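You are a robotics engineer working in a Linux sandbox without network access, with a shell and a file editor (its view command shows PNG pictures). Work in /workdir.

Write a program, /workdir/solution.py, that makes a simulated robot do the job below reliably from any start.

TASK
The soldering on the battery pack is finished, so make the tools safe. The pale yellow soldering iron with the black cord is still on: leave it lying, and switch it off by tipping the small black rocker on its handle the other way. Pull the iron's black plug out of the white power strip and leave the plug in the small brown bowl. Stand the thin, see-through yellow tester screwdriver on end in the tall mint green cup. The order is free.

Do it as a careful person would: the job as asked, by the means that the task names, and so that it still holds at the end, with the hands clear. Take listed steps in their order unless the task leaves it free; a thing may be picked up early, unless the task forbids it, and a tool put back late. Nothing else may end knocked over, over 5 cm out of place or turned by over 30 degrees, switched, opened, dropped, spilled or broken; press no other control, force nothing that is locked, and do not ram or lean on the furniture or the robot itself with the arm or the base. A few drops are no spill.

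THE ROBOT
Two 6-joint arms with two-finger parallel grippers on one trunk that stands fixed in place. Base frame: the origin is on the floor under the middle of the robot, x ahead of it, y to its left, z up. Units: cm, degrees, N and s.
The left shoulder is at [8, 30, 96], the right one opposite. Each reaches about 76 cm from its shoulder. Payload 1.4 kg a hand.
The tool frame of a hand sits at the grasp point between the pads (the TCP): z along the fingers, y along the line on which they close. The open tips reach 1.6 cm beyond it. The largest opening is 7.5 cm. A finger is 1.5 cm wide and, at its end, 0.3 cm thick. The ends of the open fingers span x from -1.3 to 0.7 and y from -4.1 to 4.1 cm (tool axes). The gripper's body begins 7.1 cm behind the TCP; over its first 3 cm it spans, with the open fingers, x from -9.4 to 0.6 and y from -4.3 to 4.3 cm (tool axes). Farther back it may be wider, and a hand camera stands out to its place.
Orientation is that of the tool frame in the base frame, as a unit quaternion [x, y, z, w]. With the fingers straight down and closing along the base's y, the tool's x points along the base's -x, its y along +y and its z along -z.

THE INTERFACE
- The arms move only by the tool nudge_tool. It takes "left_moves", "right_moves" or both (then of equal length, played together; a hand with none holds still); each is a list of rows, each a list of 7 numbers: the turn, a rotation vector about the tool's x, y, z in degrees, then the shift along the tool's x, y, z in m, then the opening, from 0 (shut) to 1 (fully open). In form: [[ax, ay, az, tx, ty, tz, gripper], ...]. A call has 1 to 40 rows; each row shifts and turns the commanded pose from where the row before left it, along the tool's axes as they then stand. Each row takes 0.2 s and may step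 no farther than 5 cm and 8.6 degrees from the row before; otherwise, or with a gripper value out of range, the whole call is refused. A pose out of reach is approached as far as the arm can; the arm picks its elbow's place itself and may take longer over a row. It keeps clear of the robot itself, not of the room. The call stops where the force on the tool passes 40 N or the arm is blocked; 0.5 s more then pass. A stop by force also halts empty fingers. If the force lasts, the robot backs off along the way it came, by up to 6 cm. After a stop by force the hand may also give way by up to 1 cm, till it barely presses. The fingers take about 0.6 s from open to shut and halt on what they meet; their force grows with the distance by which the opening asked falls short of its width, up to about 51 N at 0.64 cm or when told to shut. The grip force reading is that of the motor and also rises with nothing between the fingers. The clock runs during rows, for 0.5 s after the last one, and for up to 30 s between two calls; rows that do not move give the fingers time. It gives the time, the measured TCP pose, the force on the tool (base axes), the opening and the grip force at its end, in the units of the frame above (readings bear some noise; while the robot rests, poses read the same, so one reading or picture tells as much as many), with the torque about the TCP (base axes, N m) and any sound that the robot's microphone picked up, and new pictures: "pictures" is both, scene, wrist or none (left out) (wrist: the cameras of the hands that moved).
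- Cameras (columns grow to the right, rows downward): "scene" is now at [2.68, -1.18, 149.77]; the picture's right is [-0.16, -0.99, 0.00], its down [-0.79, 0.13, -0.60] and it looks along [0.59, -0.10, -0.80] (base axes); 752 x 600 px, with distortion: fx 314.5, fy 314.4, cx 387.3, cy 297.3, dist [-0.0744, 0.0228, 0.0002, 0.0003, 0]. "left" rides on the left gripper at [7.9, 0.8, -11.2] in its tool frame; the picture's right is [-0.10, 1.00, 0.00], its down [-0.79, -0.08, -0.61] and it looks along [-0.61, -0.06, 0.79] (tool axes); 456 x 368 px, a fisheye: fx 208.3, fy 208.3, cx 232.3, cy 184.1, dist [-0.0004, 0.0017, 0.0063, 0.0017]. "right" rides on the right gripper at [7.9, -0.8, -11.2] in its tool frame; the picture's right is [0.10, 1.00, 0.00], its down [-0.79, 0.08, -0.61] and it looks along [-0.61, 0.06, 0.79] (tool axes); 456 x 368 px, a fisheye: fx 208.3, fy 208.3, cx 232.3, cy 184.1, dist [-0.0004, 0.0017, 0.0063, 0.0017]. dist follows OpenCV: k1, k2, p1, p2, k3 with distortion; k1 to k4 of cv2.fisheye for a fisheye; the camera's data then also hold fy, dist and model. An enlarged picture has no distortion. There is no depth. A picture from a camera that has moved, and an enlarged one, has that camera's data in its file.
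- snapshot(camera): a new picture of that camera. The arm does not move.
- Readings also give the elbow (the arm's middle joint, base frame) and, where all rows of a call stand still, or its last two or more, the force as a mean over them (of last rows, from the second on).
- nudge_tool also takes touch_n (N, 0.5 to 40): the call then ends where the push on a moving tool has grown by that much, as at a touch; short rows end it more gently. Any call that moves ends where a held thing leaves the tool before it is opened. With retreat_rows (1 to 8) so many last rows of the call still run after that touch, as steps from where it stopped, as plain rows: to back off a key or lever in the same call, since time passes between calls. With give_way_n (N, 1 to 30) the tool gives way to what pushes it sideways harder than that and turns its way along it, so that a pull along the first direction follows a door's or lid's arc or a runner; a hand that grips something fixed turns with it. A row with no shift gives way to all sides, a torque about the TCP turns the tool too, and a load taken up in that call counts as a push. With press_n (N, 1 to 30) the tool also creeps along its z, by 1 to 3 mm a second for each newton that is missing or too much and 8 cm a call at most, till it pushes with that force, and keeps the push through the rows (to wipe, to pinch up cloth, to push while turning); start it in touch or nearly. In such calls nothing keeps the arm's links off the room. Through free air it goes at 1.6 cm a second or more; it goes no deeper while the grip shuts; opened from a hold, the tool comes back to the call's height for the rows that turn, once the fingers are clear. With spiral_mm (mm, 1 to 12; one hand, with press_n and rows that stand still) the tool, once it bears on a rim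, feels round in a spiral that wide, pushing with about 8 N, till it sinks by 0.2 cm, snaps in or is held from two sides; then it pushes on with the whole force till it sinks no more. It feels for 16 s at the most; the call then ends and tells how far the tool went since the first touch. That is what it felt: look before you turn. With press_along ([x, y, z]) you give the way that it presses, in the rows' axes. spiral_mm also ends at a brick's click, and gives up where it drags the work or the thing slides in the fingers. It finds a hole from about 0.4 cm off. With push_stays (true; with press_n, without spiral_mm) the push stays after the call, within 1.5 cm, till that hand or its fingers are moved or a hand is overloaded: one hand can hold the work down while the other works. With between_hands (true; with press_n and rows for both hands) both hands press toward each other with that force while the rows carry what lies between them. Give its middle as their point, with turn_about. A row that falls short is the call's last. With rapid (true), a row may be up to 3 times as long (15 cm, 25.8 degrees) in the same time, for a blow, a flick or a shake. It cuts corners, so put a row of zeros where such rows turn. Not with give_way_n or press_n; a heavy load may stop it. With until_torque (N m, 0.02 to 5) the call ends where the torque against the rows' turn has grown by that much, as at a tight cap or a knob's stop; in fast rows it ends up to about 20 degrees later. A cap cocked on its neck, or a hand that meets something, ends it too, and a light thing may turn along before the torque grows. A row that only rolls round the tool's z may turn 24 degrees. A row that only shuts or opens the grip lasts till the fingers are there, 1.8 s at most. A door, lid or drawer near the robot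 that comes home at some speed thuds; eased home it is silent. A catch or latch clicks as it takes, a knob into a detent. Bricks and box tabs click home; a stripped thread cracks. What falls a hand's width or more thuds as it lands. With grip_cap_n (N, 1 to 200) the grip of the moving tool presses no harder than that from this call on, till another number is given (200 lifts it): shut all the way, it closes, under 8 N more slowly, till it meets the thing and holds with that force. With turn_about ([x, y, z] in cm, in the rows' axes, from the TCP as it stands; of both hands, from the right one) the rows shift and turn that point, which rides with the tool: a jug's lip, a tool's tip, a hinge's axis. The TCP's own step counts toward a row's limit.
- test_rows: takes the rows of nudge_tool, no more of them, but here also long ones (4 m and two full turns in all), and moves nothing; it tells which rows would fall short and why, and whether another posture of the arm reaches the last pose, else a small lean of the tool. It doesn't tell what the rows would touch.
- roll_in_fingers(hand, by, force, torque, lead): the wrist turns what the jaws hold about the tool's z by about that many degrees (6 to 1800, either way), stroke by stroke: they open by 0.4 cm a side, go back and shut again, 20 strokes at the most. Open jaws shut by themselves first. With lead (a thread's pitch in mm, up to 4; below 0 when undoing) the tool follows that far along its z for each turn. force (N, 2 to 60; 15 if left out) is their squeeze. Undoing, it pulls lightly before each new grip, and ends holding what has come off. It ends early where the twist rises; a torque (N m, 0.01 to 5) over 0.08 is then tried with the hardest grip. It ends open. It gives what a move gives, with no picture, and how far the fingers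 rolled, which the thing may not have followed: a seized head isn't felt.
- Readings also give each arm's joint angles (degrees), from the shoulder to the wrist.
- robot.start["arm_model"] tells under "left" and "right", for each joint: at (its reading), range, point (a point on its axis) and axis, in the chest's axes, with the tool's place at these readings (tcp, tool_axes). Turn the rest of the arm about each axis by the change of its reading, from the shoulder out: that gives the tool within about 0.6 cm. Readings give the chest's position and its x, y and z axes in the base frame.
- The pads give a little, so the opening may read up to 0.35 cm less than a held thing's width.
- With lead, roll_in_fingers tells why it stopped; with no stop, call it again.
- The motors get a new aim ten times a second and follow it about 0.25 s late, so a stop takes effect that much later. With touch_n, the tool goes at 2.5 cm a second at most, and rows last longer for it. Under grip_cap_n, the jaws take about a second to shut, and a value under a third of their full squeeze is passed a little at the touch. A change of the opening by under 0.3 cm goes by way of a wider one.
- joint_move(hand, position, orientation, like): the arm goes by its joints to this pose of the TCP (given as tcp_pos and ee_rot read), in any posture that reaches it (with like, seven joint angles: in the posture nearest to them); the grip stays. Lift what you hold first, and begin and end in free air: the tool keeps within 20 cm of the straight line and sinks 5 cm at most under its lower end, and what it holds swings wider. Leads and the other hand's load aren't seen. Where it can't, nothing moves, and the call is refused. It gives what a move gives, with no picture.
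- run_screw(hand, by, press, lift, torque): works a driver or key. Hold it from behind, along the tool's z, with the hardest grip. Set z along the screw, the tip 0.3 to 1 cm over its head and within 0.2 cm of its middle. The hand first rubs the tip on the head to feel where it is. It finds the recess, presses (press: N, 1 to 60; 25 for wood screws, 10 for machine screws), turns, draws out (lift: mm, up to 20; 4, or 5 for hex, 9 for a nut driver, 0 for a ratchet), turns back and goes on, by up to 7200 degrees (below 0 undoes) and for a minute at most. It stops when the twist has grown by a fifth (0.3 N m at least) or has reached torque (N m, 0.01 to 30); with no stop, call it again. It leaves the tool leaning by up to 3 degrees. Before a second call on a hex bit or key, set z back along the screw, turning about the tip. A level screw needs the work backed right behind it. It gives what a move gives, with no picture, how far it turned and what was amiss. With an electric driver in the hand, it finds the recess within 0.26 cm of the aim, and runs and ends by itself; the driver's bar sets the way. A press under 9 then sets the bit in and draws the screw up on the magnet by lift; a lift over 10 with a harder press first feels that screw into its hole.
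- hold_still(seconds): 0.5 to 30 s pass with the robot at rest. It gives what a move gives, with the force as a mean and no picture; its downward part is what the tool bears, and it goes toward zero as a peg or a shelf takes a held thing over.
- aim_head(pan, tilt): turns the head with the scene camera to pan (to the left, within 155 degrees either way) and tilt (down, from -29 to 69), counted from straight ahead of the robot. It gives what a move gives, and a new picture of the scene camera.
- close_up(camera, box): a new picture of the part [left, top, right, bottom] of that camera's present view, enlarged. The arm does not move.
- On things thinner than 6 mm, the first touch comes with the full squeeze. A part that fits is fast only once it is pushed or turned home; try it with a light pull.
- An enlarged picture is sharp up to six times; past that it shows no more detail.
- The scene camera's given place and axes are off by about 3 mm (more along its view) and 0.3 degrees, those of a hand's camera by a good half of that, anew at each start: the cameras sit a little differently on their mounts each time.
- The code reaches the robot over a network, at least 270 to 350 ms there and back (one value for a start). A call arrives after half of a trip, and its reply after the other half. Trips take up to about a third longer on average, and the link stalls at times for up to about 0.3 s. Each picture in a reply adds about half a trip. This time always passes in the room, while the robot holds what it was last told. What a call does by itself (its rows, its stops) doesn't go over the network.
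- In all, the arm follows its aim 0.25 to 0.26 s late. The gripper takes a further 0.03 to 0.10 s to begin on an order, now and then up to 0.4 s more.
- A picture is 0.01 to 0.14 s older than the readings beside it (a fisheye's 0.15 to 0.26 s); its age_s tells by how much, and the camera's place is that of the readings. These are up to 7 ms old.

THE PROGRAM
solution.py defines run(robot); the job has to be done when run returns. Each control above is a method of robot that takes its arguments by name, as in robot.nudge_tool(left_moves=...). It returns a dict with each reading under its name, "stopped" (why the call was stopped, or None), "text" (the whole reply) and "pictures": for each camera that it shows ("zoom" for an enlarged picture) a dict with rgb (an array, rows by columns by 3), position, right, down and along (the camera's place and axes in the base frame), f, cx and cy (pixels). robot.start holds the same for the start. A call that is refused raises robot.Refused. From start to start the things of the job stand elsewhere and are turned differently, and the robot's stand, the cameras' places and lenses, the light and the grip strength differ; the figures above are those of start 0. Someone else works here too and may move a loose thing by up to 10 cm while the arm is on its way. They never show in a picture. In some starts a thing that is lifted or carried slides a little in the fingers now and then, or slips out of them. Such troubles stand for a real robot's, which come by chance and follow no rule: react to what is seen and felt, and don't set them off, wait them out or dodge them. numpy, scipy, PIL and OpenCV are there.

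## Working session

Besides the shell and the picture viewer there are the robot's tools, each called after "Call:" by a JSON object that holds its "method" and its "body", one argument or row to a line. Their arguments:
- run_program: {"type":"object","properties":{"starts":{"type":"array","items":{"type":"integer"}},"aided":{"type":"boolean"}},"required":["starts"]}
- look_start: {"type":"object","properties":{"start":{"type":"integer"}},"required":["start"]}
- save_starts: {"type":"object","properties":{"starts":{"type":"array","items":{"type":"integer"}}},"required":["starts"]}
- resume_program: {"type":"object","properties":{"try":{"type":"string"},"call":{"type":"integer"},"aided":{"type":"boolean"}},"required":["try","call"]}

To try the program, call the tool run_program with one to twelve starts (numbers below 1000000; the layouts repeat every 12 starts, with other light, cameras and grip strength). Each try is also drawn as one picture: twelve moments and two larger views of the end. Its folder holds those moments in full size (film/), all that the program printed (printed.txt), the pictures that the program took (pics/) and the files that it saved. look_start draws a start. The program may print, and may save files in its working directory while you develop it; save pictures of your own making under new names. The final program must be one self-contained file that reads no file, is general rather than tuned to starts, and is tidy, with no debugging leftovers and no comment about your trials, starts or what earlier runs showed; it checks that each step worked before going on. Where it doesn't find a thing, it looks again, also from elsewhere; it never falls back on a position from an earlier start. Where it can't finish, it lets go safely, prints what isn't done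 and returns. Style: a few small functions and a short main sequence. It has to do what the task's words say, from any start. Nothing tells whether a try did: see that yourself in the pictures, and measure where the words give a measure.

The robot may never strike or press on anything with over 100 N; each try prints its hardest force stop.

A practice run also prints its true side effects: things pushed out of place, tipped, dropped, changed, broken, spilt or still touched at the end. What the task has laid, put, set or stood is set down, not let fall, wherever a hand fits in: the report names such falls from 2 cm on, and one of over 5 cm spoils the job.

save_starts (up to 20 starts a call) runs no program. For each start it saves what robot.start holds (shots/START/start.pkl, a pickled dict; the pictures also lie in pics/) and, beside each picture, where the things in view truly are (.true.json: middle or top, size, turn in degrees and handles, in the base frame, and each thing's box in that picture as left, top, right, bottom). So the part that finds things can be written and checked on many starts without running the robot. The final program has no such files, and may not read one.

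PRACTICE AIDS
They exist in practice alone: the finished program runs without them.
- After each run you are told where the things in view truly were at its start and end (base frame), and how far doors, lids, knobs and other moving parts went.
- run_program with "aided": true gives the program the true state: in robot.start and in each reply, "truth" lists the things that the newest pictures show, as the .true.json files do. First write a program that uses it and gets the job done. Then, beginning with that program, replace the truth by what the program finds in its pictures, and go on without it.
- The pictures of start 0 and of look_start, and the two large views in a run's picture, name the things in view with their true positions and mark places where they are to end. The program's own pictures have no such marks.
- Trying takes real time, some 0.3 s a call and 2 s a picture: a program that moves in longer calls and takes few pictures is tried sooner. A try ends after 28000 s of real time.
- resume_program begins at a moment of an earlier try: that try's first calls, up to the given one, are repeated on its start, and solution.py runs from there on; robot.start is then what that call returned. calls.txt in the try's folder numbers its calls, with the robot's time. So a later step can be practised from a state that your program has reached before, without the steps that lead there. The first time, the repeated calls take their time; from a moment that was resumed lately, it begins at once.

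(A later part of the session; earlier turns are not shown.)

```bash
cd /workdir; ls; wc -l main.py; cat main.py
```

```text
__pycache__
build.sh
cam.py
dbg.py
kin.py
lib0.py
lib1.py
log.txt
main.py
mont.py
pics
reg.py
runs
shots
solution.py
start0
study.py
t.py
671 main.py
"""Make the soldering tools safe: iron off, its plug in the bowl, the tester in the cup.

Things are found by colour and shape in the head camera's pictures. The hands' readings are
corrected by matching the bench's grain between the head camera and the hand cameras.
Lengths are in cm and angles in degrees, in the base frame unless said otherwise.
"""
from collections import namedtuple
from itertools import product

import cv2
import numpy as np
from scipy.optimize import least_squares, minimize
from scipy.spatial.transform import Rotation

UP = np.array([0.0, 0.0, 1.0])
BENCH = 75.0                # height of the bench top
CLUTTER = BENCH + 4.7       # top of the things that lie about on it
ROCKER = BENCH + 2.45       # middle of the rocker on the lying iron
STRIP = BENCH + 3.1         # top of the power strip
CELL = 0.08                 # size of a pixel in the flattened views

# Colours as (hue, saturation, value) from and to.
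MINT = (135, 0.14, 0.25), (190, 0.6, 1)
BROWN = (8, 0.37, 0.12), (34, 0.9, 0.75)
YELLOW = (49, 0.5, 0.25), (72, 1, 1)
PALE_YELLOW = (34, 0.17, 0.45), (68, 0.65, 1)
ORANGE = (10, 0.6, 0.3), (38, 1, 1)
WHITE = (0, 0, 0.5), (360, 0.22, 1)

Vessel = namedtuple("Vessel", "colour foot rim height")
CUP = Vessel(MINT, 3.3, 3.65, 9.2)
BOWL = Vessel(BROWN, 3.5, 4.5, 2.7)
Thing = namedtuple("Thing", "pos axis")
TESTER_HALF = 7.4           # half the tester's length
PLUG_FOOT = 3.0             # from where the plug is held to the ends of its pins

# The arm: upper arm, forearm, wrist link, and the wrist's centre in the tool frame.
UPPER, FORE, LINK, WRIST = 26.4, 25.24, 7.4, np.array([-4.4, 0, -16.65])
JOINT_LOW = np.array([-120, -88, 0, -74.2, -88, -118])
JOINT_HIGH = np.array([120, 118, 161, 101.8, 88, 118])
# Points on the hand's outside in the tool frame: the fingers, then body, motor and camera.
FINGERS = np.array([[x, side * y, z] for side in (-1, 1) for x, y, z in
                    [(-1.4, 1, 0.9), (-2.3, 1.1, 0), (-3.4, 1.3, -1.1), (-4.5, 1.6, -2.2), (-5.6, 2, -3.3),
                     (0.6, 1.2, 0), (0.6, 1.8, -2), (0.6, 2.6, -4)]])
BODY = np.array([*product((-9.8, -7, -4.4, -2, 0.6), (-5, -2.5, 0, 2.5, 5), (-5.6, -8.3)),
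                 *product((-7.5, -4.4, -1.3), (-3, 0, 3), (-12, -16, -20)),
                 *product((1.5, 3.5, 5.5), (0,), (-11.8,))])
CAMERA = np.array([[8.3 + x, y, z - 11.8] for y in (-1.9, 0, 1.9) for x, z in [(1.5, 0), (0, 1.5), (-1.5, 0), (0, -1.5)]])


class Setback(Exception):
    """This go at a step has failed; the step is begun afresh."""


def need(value, otherwise):
    if value is None or value is False or value is np.False_:
        raise Setback(otherwise)
    return value


def turn(axes, angles):
    return Rotation.from_euler(axes, angles, degrees=True)


def heading(vector):
    return np.degrees(np.arctan2(vector[1], vector[0]))


def apart(a, b):
    return np.linalg.norm((a - b)[..., :2], axis=-1)


def choices(*ranges):
    return np.array(list(product(*ranges)), float).T


# ---------------------------------------------------------------- pictures

def project(pic, points):
    """Pixel coordinates of points; those behind the camera land far outside the picture."""
    x, y, z = np.moveaxis((points - pic["position"]) @ np.array([pic["right"], pic["down"], pic["along"]]).T, -1, 0)
    radius = np.hypot(x, y) + 1e-9
    out = np.arctan2(radius, z) if pic.get("model") == "fisheye" else radius / np.maximum(z, radius / 5)
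    k = pic.get("dist", [])[:4 if pic.get("model") == "fisheye" else 2]
    scale = pic["f"] * out / radius * (1 + sum(c * out ** (2 * i + 2) for i, c in enumerate(k)))
    return np.stack([x * scale + pic["cx"], y * scale + pic["cy"]], -1).astype(np.float32)


def sheet(centre, half, axes=np.eye(3)[:2]):
    """A square grid of points on a plane, level unless other axes are given."""
    ticks = np.arange(-half, half, CELL)
    return centre + ticks[:, None, None] * axes[0] + ticks[None, :, None] * axes[1]


def flatten(pics, grid):
    """What the pictures show at the grid's points, as RGB from 0 to 1; black where unseen."""
    image = np.zeros(grid.shape, np.float32)
    for pic in pics:
        pixels = project(pic, grid)
        seen = ((pixels > 1) & (pixels < np.array(pic["rgb"].shape[1::-1]) - 2)).all(-1)
        image[seen] = cv2.remap(pic["rgb"].astype(np.float32) / 255, pixels, None, cv2.INTER_LINEAR)[seen]
    return image


def coloured(image, colour):
    hsv = cv2.cvtColor(cv2.GaussianBlur(image, (0, 0), 0.8), cv2.COLOR_RGB2HSV)
    return ((hsv >= colour[0]) & (hsv <= colour[1])).all(-1)


def morph(mask, operation, size):
    disc = cv2.getStructuringElement(cv2.MORPH_ELLIPSE, (int(size / CELL) | 1,) * 2)
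    return cv2.morphologyEx(mask.astype(np.uint8), operation, disc) > 0


def blobs(mask, least, most):
    """Masks of the connected patches with an area in this range (cm2), largest first."""
    _, labels, stats, _ = cv2.connectedComponentsWithStats(mask.astype(np.uint8))
    areas = stats[:, cv2.CC_STAT_AREA] * CELL ** 2
    return [labels == i for i in np.argsort(-areas) if i and least < areas[i] < most]


def hull(mask):
    outline = cv2.convexHull(cv2.findNonZero(mask.astype(np.uint8)))
    return cv2.fillConvexPoly(np.zeros(mask.shape, np.uint8), outline, 1) > 0


def extent(points):
    """Middle, long axis, length and mean width of a flat patch of grid points."""
    mean = points.mean(0)
    axis = np.linalg.svd(points - mean, full_matrices=False)[2][0]
    low, high = np.percentile((points - mean) @ axis, [0.2, 99.8])
    return mean + axis * (low + high) / 2, axis, high - low, len(points) * CELL ** 2 / (high - low)


def level(grid, height):
    return grid * [1, 1, 0] + height * UP


# ---------------------------------------------------------------- finding things

def find_vessel(vessel, pics, area):
    """The foot's middle of the cup or the bowl, by fitting its outline to a patch of its colour."""
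    grid, eye = level(area, BENCH + vessel.height), pics[0]["position"]
    part = np.linspace(0, 1, 7)[:, None]
    shrink = (eye[2] - BENCH - vessel.height) / (eye[2] - BENCH - part * vessel.height)
    radii = (vessel.foot + part * (vessel.rim - vessel.foot)) * shrink

    def cover(xy, points):
        outside = (apart(points, (eye[:2] + (xy - eye[:2]) * shrink)[:, None]) - radii).min(0)
        return np.clip(0.5 - outside / 0.3, 0, 1).sum()

    fits = []
    for blob in blobs(morph(coloured(flatten(pics, grid), vessel.colour), cv2.MORPH_CLOSE, 1.3), 20, 200):
        points = grid[::2, ::2, :2][hull(blob)[::2, ::2]]
        first = points.mean(0) + [[0, 0], [2, 0], [0, 2]]
        fit = minimize(lambda xy: -cover(xy, points), first[0], method="Nelder-Mead", options={"initial_simplex": first})
        whole = cover(fit.x, sheet(np.r_[fit.x, 0], 14)[::2, ::2, :2].reshape(-1, 2))
        fits.append((-fit.fun / (whole + len(points) + fit.fun), *fit.x))
    dbg("vessel", vessel.height, np.round(sorted(fits)[::-1][:3], 2).tolist())  #DBG
    return np.r_[max(fits)[1:], BENCH] if fits and max(fits)[0] > 0.8 else None


def find_cup(pics, area):
    return find_vessel(CUP, pics, area)


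def find_bowl(pics, area):
    return find_vessel(BOWL, pics, area)


def find_tester(pics, area):
    """The lying tester: its middle, and its axis from the handle to the tip."""
    grid = level(area, BENCH + 0.65)
    for blob in blobs(morph(coloured(flatten(pics, grid), YELLOW), cv2.MORPH_CLOSE, 0.6), 5, 22):
        middle, axis, length, width = extent(grid[blob])
        dbg("tester?", middle, axis, length, width)  #DBG
        if 9.5 < length < 14 and width < 1.6:
            axis = axis * np.sign((middle - grid[blob].mean(0)) @ axis)
            return Thing(middle + axis * (TESTER_HALF - 0.7 - length / 2), axis)
    return None


def find_rocker(pics, area):
    """The rocker on the iron's handle: its middle, and its axis toward the 'off' end by the cord."""
    grid = level(area, ROCKER)
    image = flatten(pics, grid)
    for blob in blobs(morph(coloured(image, PALE_YELLOW), cv2.MORPH_OPEN, 0.3), 11, 36):
        handle = hull(blob)
        middle, axis, length, width = extent(grid[handle])
        dark = image.max(-1) < 0.5 * np.median(image[blob].max(-1))
        inner = morph(handle, cv2.MORPH_ERODE, 0.4)
        rockers = blobs(morph(morph(dark & inner, cv2.MORPH_CLOSE, 0.3), cv2.MORPH_OPEN, 0.6), 0.9, 3.2)
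        dbg("iron?", middle, axis, length, width, [r.sum() * CELL ** 2 for r in rockers])  #DBG
        if 8 < length < 11.5 and 1.8 < width < 3.6 and rockers:
            rocker = grid[hull(rockers[0])].mean(0)
            return Thing(rocker, axis * np.sign((rocker - middle) @ axis))
    return None


def lamp_is_dark(pics, rocker):
    """The pilot lamp at the handle's front glows white while the iron is on, and is orange when off."""
    lamp = coloured(flatten(pics, sheet(rocker.pos - 5.2 * rocker.axis, 1.0)), ORANGE)
    dbg("lamp", lamp.sum() * CELL ** 2)  #DBG
    return lamp.sum() * CELL ** 2 > 0.05


def find_plug(pics, area):
    """The plug standing in the strip: where to hold it, and the axis along the strip."""
    grid = level(area, STRIP)
    image = flatten(pics, grid)
    for blob in blobs(morph(coloured(image, WHITE), cv2.MORPH_CLOSE, 0.8), 90, 450):
        strip = hull(blob)
        _, (a, b), angle = cv2.minAreaRect(cv2.findNonZero(strip.astype(np.uint8)))
        along = turn("z", -angle if a < b else 90 - angle).apply([1, 0, 0])
        dark = morph(strip & (image.max(-1) < 0.5 * np.median(image[blob].max(-1))), cv2.MORPH_OPEN, 1.3)
        plugs = blobs(dark, 2.5, 14)
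        dbg("strip?", grid[strip].mean(0), along, a * CELL, b * CELL, [p.sum() * CELL ** 2 for p in plugs])  #DBG
        if 18 < max(a, b) * CELL < 36 and max(a, b) > 2 * min(a, b) and plugs:
            points, back = grid[plugs[0]], np.cross(along, UP)
            back *= np.sign((points[0] - pics[0]["position"]) @ back)
            depth = points @ back - (points @ back).min()
            return Thing(points[depth < 0.6].mean(0) + 0.45 * back + 1.6 * UP, along)
    return None


def plug_in_bowl(pics, bowl):
    grid = sheet(bowl + 1.2 * UP, 4)
    image = flatten(pics, grid)
    black = morph((image[..., 0] < 1.25 * image[..., 2]) & (apart(grid, bowl) < 3.9), cv2.MORPH_OPEN, 1.0)
    dbg("in bowl", black.sum() * CELL ** 2)  #DBG
    return bool(blobs(black, 2.5, 20))


def tester_in_cup(pics, cup):
    grid = sheet(cup + CUP.height * UP, 4)
    yellow = coloured(flatten(pics, grid), YELLOW) & (apart(grid, cup) < CUP.rim)
    dbg("in cup", yellow.sum() * CELL ** 2)  #DBG
    return yellow.sum() * CELL ** 2 > 0.4


# ---------------------------------------------------------------- the bench

def grain(image):
    """The fine texture of a flattened view, whatever its brightness."""
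    grey = np.log(image.mean(-1) + 0.03)
    return np.clip(cv2.GaussianBlur(grey, (0, 0), 1.2) - cv2.GaussianBlur(grey, (0, 0), 5), -0.08, 0.15)


def moved(pic, shift, rot):
    return dict(pic, position=pic["position"] + shift, **{k: rot.apply(pic[k]) for k in ("right", "down", "along")})


def match_grain(image, reference, grid, search):
    """Pairs of bench points at which the two flattened views show the same grain."""
    seen = morph(image.any(-1) & reference.any(-1), cv2.MORPH_ERODE, 3.5)
    image, reference, pairs, far = grain(image), grain(reference), [], 20 + search
    for i, j in product(range(far, len(grid) - far, 14), repeat=2):
        if seen[i, j]:
            scores = cv2.matchTemplate(reference[i - far:i + far, j - far:j + far],
                                       image[i - 20:i + 20, j - 20:j + 20], cv2.TM_CCOEFF_NORMED)
            _, score, _, (dj, di) = cv2.minMaxLoc(scores)
            if score > 0.45 and 0 < di < 2 * search and 0 < dj < 2 * search:
                pairs.append((grid[i, j], grid[i + di - search, j + dj - search]))
    if len(pairs) < 20:
        return None
    pairs = np.array(pairs)
    agree = cv2.findHomography(pairs[:, 0, :2], pairs[:, 1, :2], cv2.RANSAC, 0.15)[1].ravel() > 0
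    dbg("  grain", search, agree.sum(), len(pairs)) if search < 6 or agree.sum() < 20 else 0  #DBG
    return pairs[agree] if agree.sum() >= 20 else None


class Bench:
    """The bench as the head camera last saw it with the arms out of the way."""

    def __init__(self, robot):
        self.robot, self.cup = robot, None

    def survey(self, pan):
        self.view = self.robot.aim_head(pan=pan, tilt=52)["pictures"]["scene"]
        self.area = sheet(turn("z", pan).apply([54, 0, BENCH]), 46)
        u, v = project(self.view, self.area.mean((0, 1)))
        self.pics = [self.zoom(u + du, v + dv) for du, dv in product((-88, 88), (-50, 70))]
        image = cv2.GaussianBlur(flatten(self.pics, self.area), (0, 0), 2) + 0.01
        tone = np.log(np.dstack([image[..., 0] / image[..., 2], image[..., 1]]))
        bare = (np.abs(tone - np.median(tone[image.min(-1) > 0.02], 0)) < [0.13, 0.6]).all(-1)
        bare = morph(morph(bare, cv2.MORPH_OPEN, 0.5), cv2.MORPH_CLOSE, 1.2)
        self.room = cv2.distanceTransform(bare.astype(np.uint8), cv2.DIST_L2, 5) * CELL
        dbgimg("room", np.where(bare[..., None], image * 2, image + [0.4, 0, 0])[::-2, ::-2])  #DBG

    def zoom(self, u, v):
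        box = [int(u - 90), int(v - 72), int(u + 90), int(v + 72)]
        return self.robot.close_up(camera="scene", box=box)["pictures"]["zoom"]

    def look_at(self, point):
        return self.zoom(*project(self.view, point))

    def locate(self, pic):
        """How a hand camera's picture must be shifted and turned to agree with the bench's grain."""
        ahead = pic["along"] - 0.3 * pic["down"]
        ahead[2] = min(ahead[2], -0.5)
        grid = sheet(pic["position"] + ahead * (BENCH - pic["position"][2]) / ahead[2], 16)
        reference, error = flatten(self.pics, grid), np.zeros(6)
        for search in (40, 12, 5):
            rot = Rotation.from_rotvec(error[3:], degrees=True)
            pairs = match_grain(flatten([moved(pic, error[:3], rot)], grid), reference, grid, search)
            if pairs is None:
                return None
            rays = rot.inv().apply(pairs[:, 0] - pic["position"] - error[:3])

            def misfit(e):
                eye, ray = pic["position"] + e[:3], Rotation.from_rotvec(e[3:], degrees=True).apply(rays)
                hits = eye + ray * (BENCH - eye[2]) / ray[:, 2:]
                return np.r_[(hits - pairs[:, 1])[:, :2].ravel() / 0.1, e[:3] / 1.5, e[3:] / 4]

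            error = least_squares(misfit, error, loss="soft_l1").x
        return (error[:3], Rotation.from_rotvec(error[3:], degrees=True)) if np.abs(error / [3, 3, 3, 9, 9, 9]).max() < 1 else None

    def clearance(self, pos, rot, held=np.zeros((0, 3))):
        """For each hand pose, the least gap between the hand and the bench, the clutter or the cup."""
< truncated lines 340-356 >
...6.0, 30.0 if side == "left" else -30.0, 96.0])
        self.shift_error, self.turn_error = np.zeros(3), Rotation.identity()
        self.opening, self.held = 1.0, None

    @property
    def pos(self):
        return self.reply[self.side + "_tcp_pos"] + self.shift_error

    @property
    def rot(self):
        return self.turn_error * Rotation.from_quat(self.reply[self.side + "_ee_rot"])

    @property
    def width(self):
        return self.reply[self.side + "_gripper_width"]

    def joints(self, pos, rot):
        """Joint angles for hand poses, and how many degrees each pose keeps from the arm's limits."""
        rot = self.turn_error.inv() * rot
        x, y, z = np.atleast_2d(pos - self.shift_error + rot.apply(WRIST) - self.base).T
        yaw = np.arctan2(y, x)
        pitch, swing, roll = (Rotation.from_euler("z", -yaw[:, None]) * rot).as_euler("YXZ").T
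        out, z = np.hypot(x, y) - 2 - LINK * np.sin(pitch), z - LINK * np.cos(pitch)
        elbow = np.arccos(np.clip((out ** 2 + z ** 2 - UPPER ** 2 - FORE ** 2) / (2 * UPPER * FORE), -1, 1))
        shoulder = np.arctan2(out, z) - np.arctan2(FORE * np.sin(elbow), UPPER + FORE * np.cos(elbow))
        angles = np.degrees(np.c_[yaw, shoulder, elbow, pitch % (2 * np.pi) - shoulder - elbow, swing, roll])
        spare = np.minimum(angles - JOINT_LOW, JOINT_HIGH - angles).min(1)
        return angles, np.minimum(spare, 6 * (UPPER + FORE - np.hypot(out, z)))

    def poses(self, angles):
        pitches = np.radians(np.cumsum(angles[:, 1:4], 1))
        wrist = np.c_[2 + np.sin(pitches) @ [UPPER, FORE, LINK], np.zeros(len(angles)), np.cos(pitches) @ [UPPER, FORE, LINK]]
        yaw = turn("z", angles[:, :1])
        rot = yaw * turn("YXZ", np.c_[angles[:, 1:4].sum(1), angles[:, 4:]])
        return self.base + yaw.apply(wrist) - rot.apply(WRIST) + self.shift_error, self.turn_error * rot

    def rate(self, pos, rot, lifts):
        """How safe hand poses are, up to 2: in reach at all these lifts, and clear of everything."""
        spare = np.min([self.joints(pos + lift * UP, rot)[1] for lift in lifts], 0)
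        return np.minimum(np.minimum(spare / 4, self.bench.clearance(pos, rot)), 2)

    def send(self, steps, **options):
        rows = [[*map(float, step), self.opening] for step in steps]
        for first in range(0, len(rows), 40):
            self.reply = self.robot.nudge_tool(**{self.side + "_moves": rows[first:first + 40]}, **options)
            dbgmove(self, len(rows))  #DBG
            if self.held is not None and self.width < 0.2:
                self.held = None
                raise Setback("it slipped out of the fingers")
            if self.reply["stopped"] or "out of reach" in self.reply["text"]:
                return False
        return True

    def follow(self, pos, rot, pace, **options):
        """Go along a dense path from the present pose, at `pace` cm a row."""
        turns = np.degrees((rot[:-1].inv() * rot[1:]).magnitude())
        way = np.r_[0, np.cumsum(np.maximum(np.linalg.norm(np.diff(pos, axis=0), axis=1), turns / 2))]
        ease = (1 - np.cos(np.linspace(0, np.pi, int(1.6 * way[-1] / pace) + 3))) / 2
        stops = np.minimum(np.searchsorted(way, ease * way[-1]), len(way) - 1)
        pos, rot = pos[stops], rot[stops]
        return self.send(np.c_[(rot[:-1].inv() * rot[1:]).as_rotvec(degrees=True),
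                               rot[:-1].inv().apply(np.diff(pos, axis=0)) / 100], **options)

    def line(self, pos, rot=None, pace=1.5, **options):
        part = np.linspace(0, 1, 300)[:, None]
        change = np.zeros(3) if rot is None else (self.rot.inv() * rot).as_rotvec()
        return self.follow(self.pos + part * (pos - self.pos), self.rot * Rotation.from_rotvec(part * change), pace, **options)

    def settle(self, pos, rot, within):
        """Go to a pose, and make up for what the soft joints leave short."""
        for _ in range(5):
            need(self.line(pos, rot), "the hand was stopped")
            if np.linalg.norm(self.pos - pos) < within:
                return

    def swing(self, goal):
        """Go to these joint angles, with the shoulder raised on the way as far as is needed to pass."""
        start, part = self.joints(self.pos, self.rot)[0][0], np.linspace(0, 1, 600)[:, None]
        held, paths = np.zeros((0, 3)) if self.held is None else self.held, []
        for rise in (0, 4, 8, 12, 17, 23, 30):
            ramp = 0.2 if rise else 1e-6
            angles = start + (goal - start) * np.clip((part - ramp / 2) / (1 - ramp), 0, 1)
            angles[:, 1:2] -= rise * np.minimum(np.minimum(part, 1 - part) / ramp, 1)
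            pos, rot = self.poses(angles)
            gap = self.bench.clearance(pos, rot, held) if hasattr(self.bench, "room") else np.full(2, 9)
            paths.append((min(gap.min(), gap[0] - 0.3, gap[-1] - 0.3, 3.5) - rise / 1000, rise, pos, rot))
        _, rise, pos, rot = max(paths, key=lambda path: path[0])
        dbg("swing", start, goal, rise, _)  #DBG
        need(self.follow(pos, rot, 3.6 if self.held is None else 2.4), "the arm was stopped on its way")

    def travel(self, pos, rot):
        self.swing(self.joints(pos, rot)[0][0])

    def park(self):
        goal = np.array([45 if self.side == "left" else -70, 5, 75, 85, 0, 0])
        if np.abs(self.joints(self.pos, self.rot)[0][0] - goal).max() > 6:
            self.swing(goal)

    def grip(self, width):
        self.held, self.opening = None, width / 7.5
        self.send(np.zeros((4, 6)))

    def look(self):
        """A picture from the hand, with its true place; the readings' error is measured by it."""
        pic = self.robot.close_up(camera=self.side, box=[100, 0, 360, 208])["pictures"]["zoom"]
        lever = self.pos - self.shift_error - pic["position"]
        pic = moved(pic, self.shift_error + lever - self.turn_error.apply(lever), self.turn_error)
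        found = self.bench.locate(pic)
        if found is not None:
            lever = self.pos - pic["position"]
            self.shift_error = self.shift_error + found[0] + found[1].apply(lever) - lever
            self.turn_error = found[1] * self.turn_error
            pic = moved(pic, *found)
        dbg("look", self.side, found is not None, self.shift_error, self.turn_error.as_rotvec(degrees=True))  #DBG
        return pic


class Workplace:
    def __init__(self, robot):
        self.bench = Bench(robot)
        self.arms = [Arm(robot, side, self.bench) for side in ("right", "left")]

    def find(self, finder, name):
        """Look for a thing with the head, turning it to the sides if need be."""
        for pan in (-12, 15, -40):
            if pan != -12:
                self.bench.survey(pan)
            found = finder(self.bench.pics, self.bench.area)
            dbg("FOUND", name, found)  #DBG
            if found is not None:
                return found
        raise Setback(f"the {name} is not to be seen")

    def survey(self):
        for arm in self.arms:
            arm.park()
        self.bench.survey(-12)
        self.bench.cup = find_cup(self.bench.pics, self.bench.area)
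        self.bench.cup_top = BENCH + CUP.height


def best(arm, pos, rot, lifts, cost):
    """The safest of these hand poses, their cost counted in."""
    safety = arm.rate(pos, rot, lifts)
    i = np.argmax(safety - cost - 5 * (safety < 0.3))
    dbg("best", arm.side, pos[i], rot[i].as_euler("ZYZ", degrees=True), safety[i], cost[i])  #DBG
    need(safety[i] > 0, "there is no safe way for the hand")
    return pos[i], rot[i]


def pointing(headings, tilts):
    """Hand orientations: the fingers lean from straight down by the tilt, toward the heading."""
    return turn("ZY", np.c_[headings, 180 - tilts])


def recheck(arm, finder, near):
    """Look at a thing again from close by, as it may have been moved in the meantime."""
    area = sheet(near, 18)
    found = finder([arm.look()], area)
    found = finder([arm.bench.look_at(near)], area) if found is None else found
    dbg("RECHECK", found)  #DBG
    return need(found, "it is no longer where it was")


# ---------------------------------------------------------------- the steps

def switch_off(place):
    rocker = place.find(find_rocker, "iron")
    if lamp_is_dark(place.bench.pics, rocker):
        return True
    arm = place.arms[0]
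    side, twist, tilt = choices((-90, 90), range(-30, 31, 10), (0, 10, 20))

    def plan(rocker):
        rot = pointing(heading(rocker.axis) + side + twist, tilt)
        return best(arm, rocker.pos + 0.55 * rocker.axis + 0.15 * UP - rot.apply(1.6 * UP), rot, (0, 6), abs(twist) / 40 + tilt / 20)

    arm.grip(0)
    pos, rot = plan(rocker)
    arm.travel(pos + 6 * UP, rot)
    seen = recheck(arm, find_rocker, rocker.pos)
    need(apart(seen.pos, rocker.pos) < 2, "the iron was moved")
    pos, rot = plan(seen)
    arm.settle(pos + 2 * UP, rot, 0.3)
    arm.look()
    arm.settle(pos + 0.7 * UP, rot, 0.12)
    dbgpic(arm, [180, 110, 280, 190])  #DBG
    arm.line(pos - 1.4 * UP, pace=0.4)
    dbgpic(arm, [180, 110, 280, 190])  #DBG
    arm.line(pos + 8 * UP)
    return False


def unplug(place):
    bowl = place.find(find_bowl, "bowl")
    if plug_in_bowl(place.bench.pics, bowl):
        return True
    plug = place.find(find_plug, "plug")
    arm = place.arms[0]
    bearing, tilt = choices(range(-90, 91, 3), range(20, 66, 2))

    def plan(plug):
        rot = pointing(bearing, tilt)
        askew = abs((bearing - heading(plug.axis) + 45) % 90 - 45)
        return best(arm, plug.pos - rot.apply(0.4 * UP), rot, (0, 9), askew / 20 + tilt / 200)

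    arm.grip(5)
    pos, rot = plan(plug)
    arm.travel(pos + 8 * UP, rot)
    arm.look()
    pos, rot = plan(plug)
    arm.settle(pos + 4.5 * UP, rot, 0.5)
    seen = recheck(arm, find_plug, plug.pos)
    arm.settle(pos + 1.5 * UP, rot, 0.3)
    arm.settle(pos, rot, 0.3)
    arm.grip(0)
    dbgpic(arm, [160, 100, 300, 212])  #DBG
    need(1.2 < arm.width < 3, "the fingers missed the plug")
    upright = arm.rot
    arm.held = upright.inv().apply([plug.pos - PLUG_FOOT * UP - arm.pos])
    arm.line(arm.pos + 9 * UP, pace=0.8)
    need(arm.pos[2] > pos[2] + 2.5, "the plug did not come out")

    bearing, lean = choices(range(-90, 91, 5), range(-10, 46, 5))
    grasp_bearing = heading(upright.apply(UP))

    def plan(bowl):
        tipped = turn("ZYZ", np.c_[bearing, lean, np.full(len(lean), -grasp_bearing)])
        rot = tipped * upright
        foot = bowl + 0.4 * UP - tipped.apply(UP) * [1, 1, 0] * PLUG_FOOT
        return best(arm, foot - rot.apply(arm.held[0]), rot, (0, 7), abs(bearing - grasp_bearing) / 100 - lean / 60)

    for _ in range(3):
        pos, rot = plan(bowl)
        arm.travel(pos + 7 * UP, rot)
        bowl, before = recheck(arm, find_bowl, bowl), bowl
        if apart(bowl, before) < 1.5:
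            break
    pos, rot = plan(bowl)
    arm.settle(pos + 3 * UP, rot, 0.6)
    arm.settle(pos, rot, 0.4)
    dbgpic(arm, [130, 70, 330, 230])  #DBG
    arm.grip(4)
    dbgpic(arm, [130, 70, 330, 230])  #DBG
    arm.line(arm.pos + 8 * UP)
    return False


def stand_poses(arm, cup, grip, way):
    """Hand poses that stand a rod in the cup, given a point on it and its downward way in the tool frame."""
    spin, lean, toward = choices(range(0, 360, 10), (0, 8, 16, 24), range(0, 360, 45))
    tipped = turn("ZYZ", np.c_[toward, lean, -toward])
    rot = tipped * turn("z", spin[:, None]) * Rotation.align_vectors([-UP], [way])[0]
    foot = cup + 0.5 * UP - tipped.apply(UP) * [4, 4, 0]
    return foot - rot.apply(grip), rot, lean / 30


def stow_tester(place):
    cup = place.find(find_cup, "cup")
    if tester_in_cup(place.bench.pics, cup):
        return True
    tester = place.find(find_tester, "tester")

    def plan(tester, arms):
        options = []
        for arm, end, facing, tilt in product(arms, (1, -1), (0, 180), range(-10, 41, 5)):
            way = turn("y", tilt).apply([1.0, 0, 0]) * (1 if facing else -1) if False else None
            axis = end * tester.axis
            twist, bank = choices((-10, 0, 10), (-12, -6, 0, 6, 12))
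            rot = turn("ZXY", np.c_[heading(axis) + twist, bank, np.full(len(bank), 180 - tilt)]) * turn("z", facing)
            way = turn("z", facing).inv().apply(turn("y", tilt - 180).apply([1, 0, 0]))
            tip = 1.6 * np.cos(np.radians(tilt)) + 0.55 * abs(np.sin(np.radians(tilt))) + 0.1
            depth = (tip - 0.65) / np.cos(np.radians(tilt))
            pos = tester.pos - 4.5 * axis - rot.apply(depth * UP)
            score = arm.rate(pos, rot, (0, 5)) - abs(twist) / 40 - abs(bank) / 30
            i = np.argmax(score)
            if score[i] > -0.5:
                foot = depth * UP + (4.5 + TESTER_HALF) * way
                p, r, cost = stand_poses(arm, cup, foot, way)
                total = min(score[i], np.max(arm.rate(p, r, (0, 12)) - cost))
                options.append((total - 0.5 * (end < 0) - 0.3 * (facing != 0) - 0.3 * (arm.side == "left"), arm, pos[i], rot[i], foot, way, (end, facing, tilt, twist[i], bank[i])))
        options.sort(key=lambda o: -o[0])
        dbg("grasps", [(round(o[0], 2), o[1].side, *map(float, o[-1])) for o in options[:4]])  #DBG
        need(bool(options), "there is no safe way to take the tester")
        return options[0][1:6]

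    arm, pos, rot, foot, way = plan(tester, place.arms)
    arm.grip(3.2)
    arm.travel(pos + 7 * UP, rot)
    seen = recheck(arm, find_tester, tester.pos)
    need(apart(seen.pos, tester.pos) < 2, "the tester was moved")
    arm, pos, rot, foot, way = plan(tester, [arm])
    arm.settle(pos + 2.5 * UP, rot, 0.4)
    arm.look()
    arm.settle(pos + 1 * UP, rot, 0.3)
    arm.settle(pos, rot, 0.2)
    arm.grip(0)
    dbgpic(arm, [130, 70, 330, 230])  #DBG
    need(0.3 < arm.width < 1.9, "the fingers missed the tester")
    arm.held = np.array([foot - way * d for d in np.linspace(0, 2 * TESTER_HALF, 8)])
    arm.line(arm.pos + 6 * UP)

    def plan(cup):
        p, r, cost = stand_poses(arm, cup, foot, way)
        return best(arm, p, r, (0, 12), cost)

    pos, rot = plan(cup)
    arm.travel(pos + 12 * UP, rot)
    cup = recheck(arm, find_cup, cup)
    dbgscene(arm, arm.pos - 8 * UP)  #DBG
    pos, rot = plan(cup)
    over = pos + 11 * UP + (cup - pos - rot.apply(foot)) * [1, 1, 0]
    arm.settle(over, rot, 0.6)
    arm.settle(pos, rot, 0.4)
    dbgscene(arm, arm.pos - 4 * UP)  #DBG
    arm.grip(4)
    arm.line(arm.pos - arm.rot.apply(5 * UP) + 2 * UP)
    dbgscene(arm, arm.pos - 4 * UP)  #DBG
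    place.bench.cup_top = BENCH + 15
    return False


def run(robot):
    place = Workplace(robot)
    place.survey()
    for step in (switch_off, unplug, stow_tester):
        for attempt in range(3):
            try:
                if step(place):
                    break
            except Setback as setback:
                print(f"{step.__name__}: {setback}")
                dbg("SETBACK", setback)  #DBG
            place.survey()
        else:
            print("Not done:", step.__name__)
```

```bash
cd /workdir; cat dbg.py build.sh t.py cam.py mont.py; ls runs runs/*
```

```text
_LOG = open("log.txt", "w")
_N = [0]
np.set_printoptions(precision=2, suppress=True, linewidth=250, legacy="1.25")
def dbg(*a):
    print(*[round(float(v), 2) if isinstance(v, (float, np.floating)) else v for v in a], file=_LOG, flush=True)
def dbgimg(name, im):
    _N[0] += 1
    cv2.imwrite(f"{name}_{_N[0]}.jpg", np.clip(im[..., ::-1] * 255, 0, 255).astype(np.uint8))
def dbgmove(arm, n):
    r = arm.reply
    extra = [l for l in r["text"].split("\n") if not l.startswith(("left_", "right_", "chest", "head", "clock", "right joints", "left joints"))]
    dbg("  mv", r["clock"], arm.side[0], n, arm.pos, "F", np.array(r[arm.side + "_force"]), "w", arm.width, r["stopped"] or "", *extra)
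def dbgpic(arm, box):
    arm.robot.close_up(camera=arm.side, box=box)
def dbgscene(arm, p):
    arm.bench.look_at(p)
#!/bin/bash
# dev build: debug helpers appended; "final": debug lines stripped
cd /workdir
if [ "$1" = final ]; then grep -v '#DBG' main.py > solution.py; else cat main.py dbg.py > solution.py; fi
python3 -m py_compile solution.py
import solution as S, cam, numpy as np, cv2, time
S.dbg=lambda *a: print('   ',*[round(float(v),2) if isinstance(v,(float,np.floating)) else v for v in a])
for s in (0,6,11):
    P=f'runs/004_start{s}/pics/'
    pics=[cam.load(P+f'00{i}_zoom') for i in (5,6,4,3)]
    area=S.sheet(np.array([54,-12,75.]),46)
    for f in (S.find_cup,S.find_bowl,S.find_tester,S.find_rocker,S.find_plug):
        t=time.time(); r=f(pics,area); print(s,f.__name__,r,round(time.time()-t,1))
        if f is S.find_rocker and r: S.lamp_is_dark(pics,r)
import numpy as np, cv2, json
def load(p):
    p=p.replace('.png','')
    d=json.load(open(p+'.json'))
    for k in ('position','right','down','along'): d[k]=np.array(d[k])
    d['rgb']=cv2.imread(p+'.png')[:,:,::-1].copy()
    return d
def project(pic,p):
    d=np.asarray(p,float)-pic['position']
    x,y,z=d@pic['right'],d@pic['down'],d@pic['along']
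    r=np.hypot(x,y)+1e-9
    if pic.get('model')=='fisheye':
        t=np.arctan2(r,z); k=pic['dist']
        s=t*(1+k[0]*t**2+k[1]*t**4+k[2]*t**6+k[3]*t**8)/r
    else:
        z=np.maximum(z,1e-3)
        k=pic.get('dist',[0,0]); r2=(r/z)**2
        s=(1+k[0]*r2+k[1]*r2*r2)/z
    return np.stack([pic['f']*x*s+pic['cx'],pic.get('fy',pic['f'])*y*s+pic['cy']],-1)
def topview(pic,c,half,res=0.05,z=75):
    g=np.arange(-half,half,res)
    X,Y=np.meshgrid(c[0]-g,c[1]-g,indexing='ij')
    uv=project(pic,np.stack([X,Y,np.full_like(X,z)],-1)).astype(np.float32)
    return cv2.remap(pic['rgb'],uv[...,0],uv[...,1],cv2.INTER_LINEAR)
import sys,cv2,numpy as np
def mont(files,out,cols=2,w=752):
    ims=[]
    for f in files:
        im=cv2.imread(f) if isinstance(f,str) else f
        h=int(w*0.8)
        s=min(w/im.shape[1],h/im.shape[0])
        im=cv2.resize(im,None,fx=s,fy=s,interpolation=cv2.INTER_AREA if s<1 else cv2.INTER_CUBIC)
        c=np.zeros((h,w,3),np.uint8); c[:min(h,im.shape[0]),:min(w,im.shape[1])]=im[:h,:w]
        if isinstance(f,str): cv2.putText(c,'/'.join([f.split('/')[1] if '/' in f else '',f.split('/')[-1]]),(4,14),0,0.45,(0,255,255),1)
        ims.append(c)
    while len(ims)%cols: ims.append(np.zeros_like(ims[0]))
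    cv2.imwrite(out,np.vstack([np.hstack(ims[i:i+cols]) for i in range(0,len(ims),cols)]))
if __name__=='__main__':
    mont(sys.argv[4:],sys.argv[1],int(sys.argv[2]),int(sys.argv[3]))
runs:
002_start0
003_start0
004_start0
004_start11
004_start6
005_start0
006_start0

runs/002_start0:
calls.txt
film
film.png
pics
printed.txt
solution.py

runs/003_start0:
calls.txt
film
film.png
pics
printed.txt
solution.py

runs/004_start0:
calls.txt
film
film.png
pics
printed.txt
solution.py

runs/004_start11:
calls.txt
film
film.png
pics
printed.txt
solution.py

runs/004_start6:
calls.txt
film
film.png
pics
printed.txt
solution.py

runs/005_start0:
calls.txt
film
film.png
log.txt
pics
printed.txt
solution.py

runs/006_start0:
calls.txt
film
film.png
log.txt
pics
printed.txt
solution.py
```

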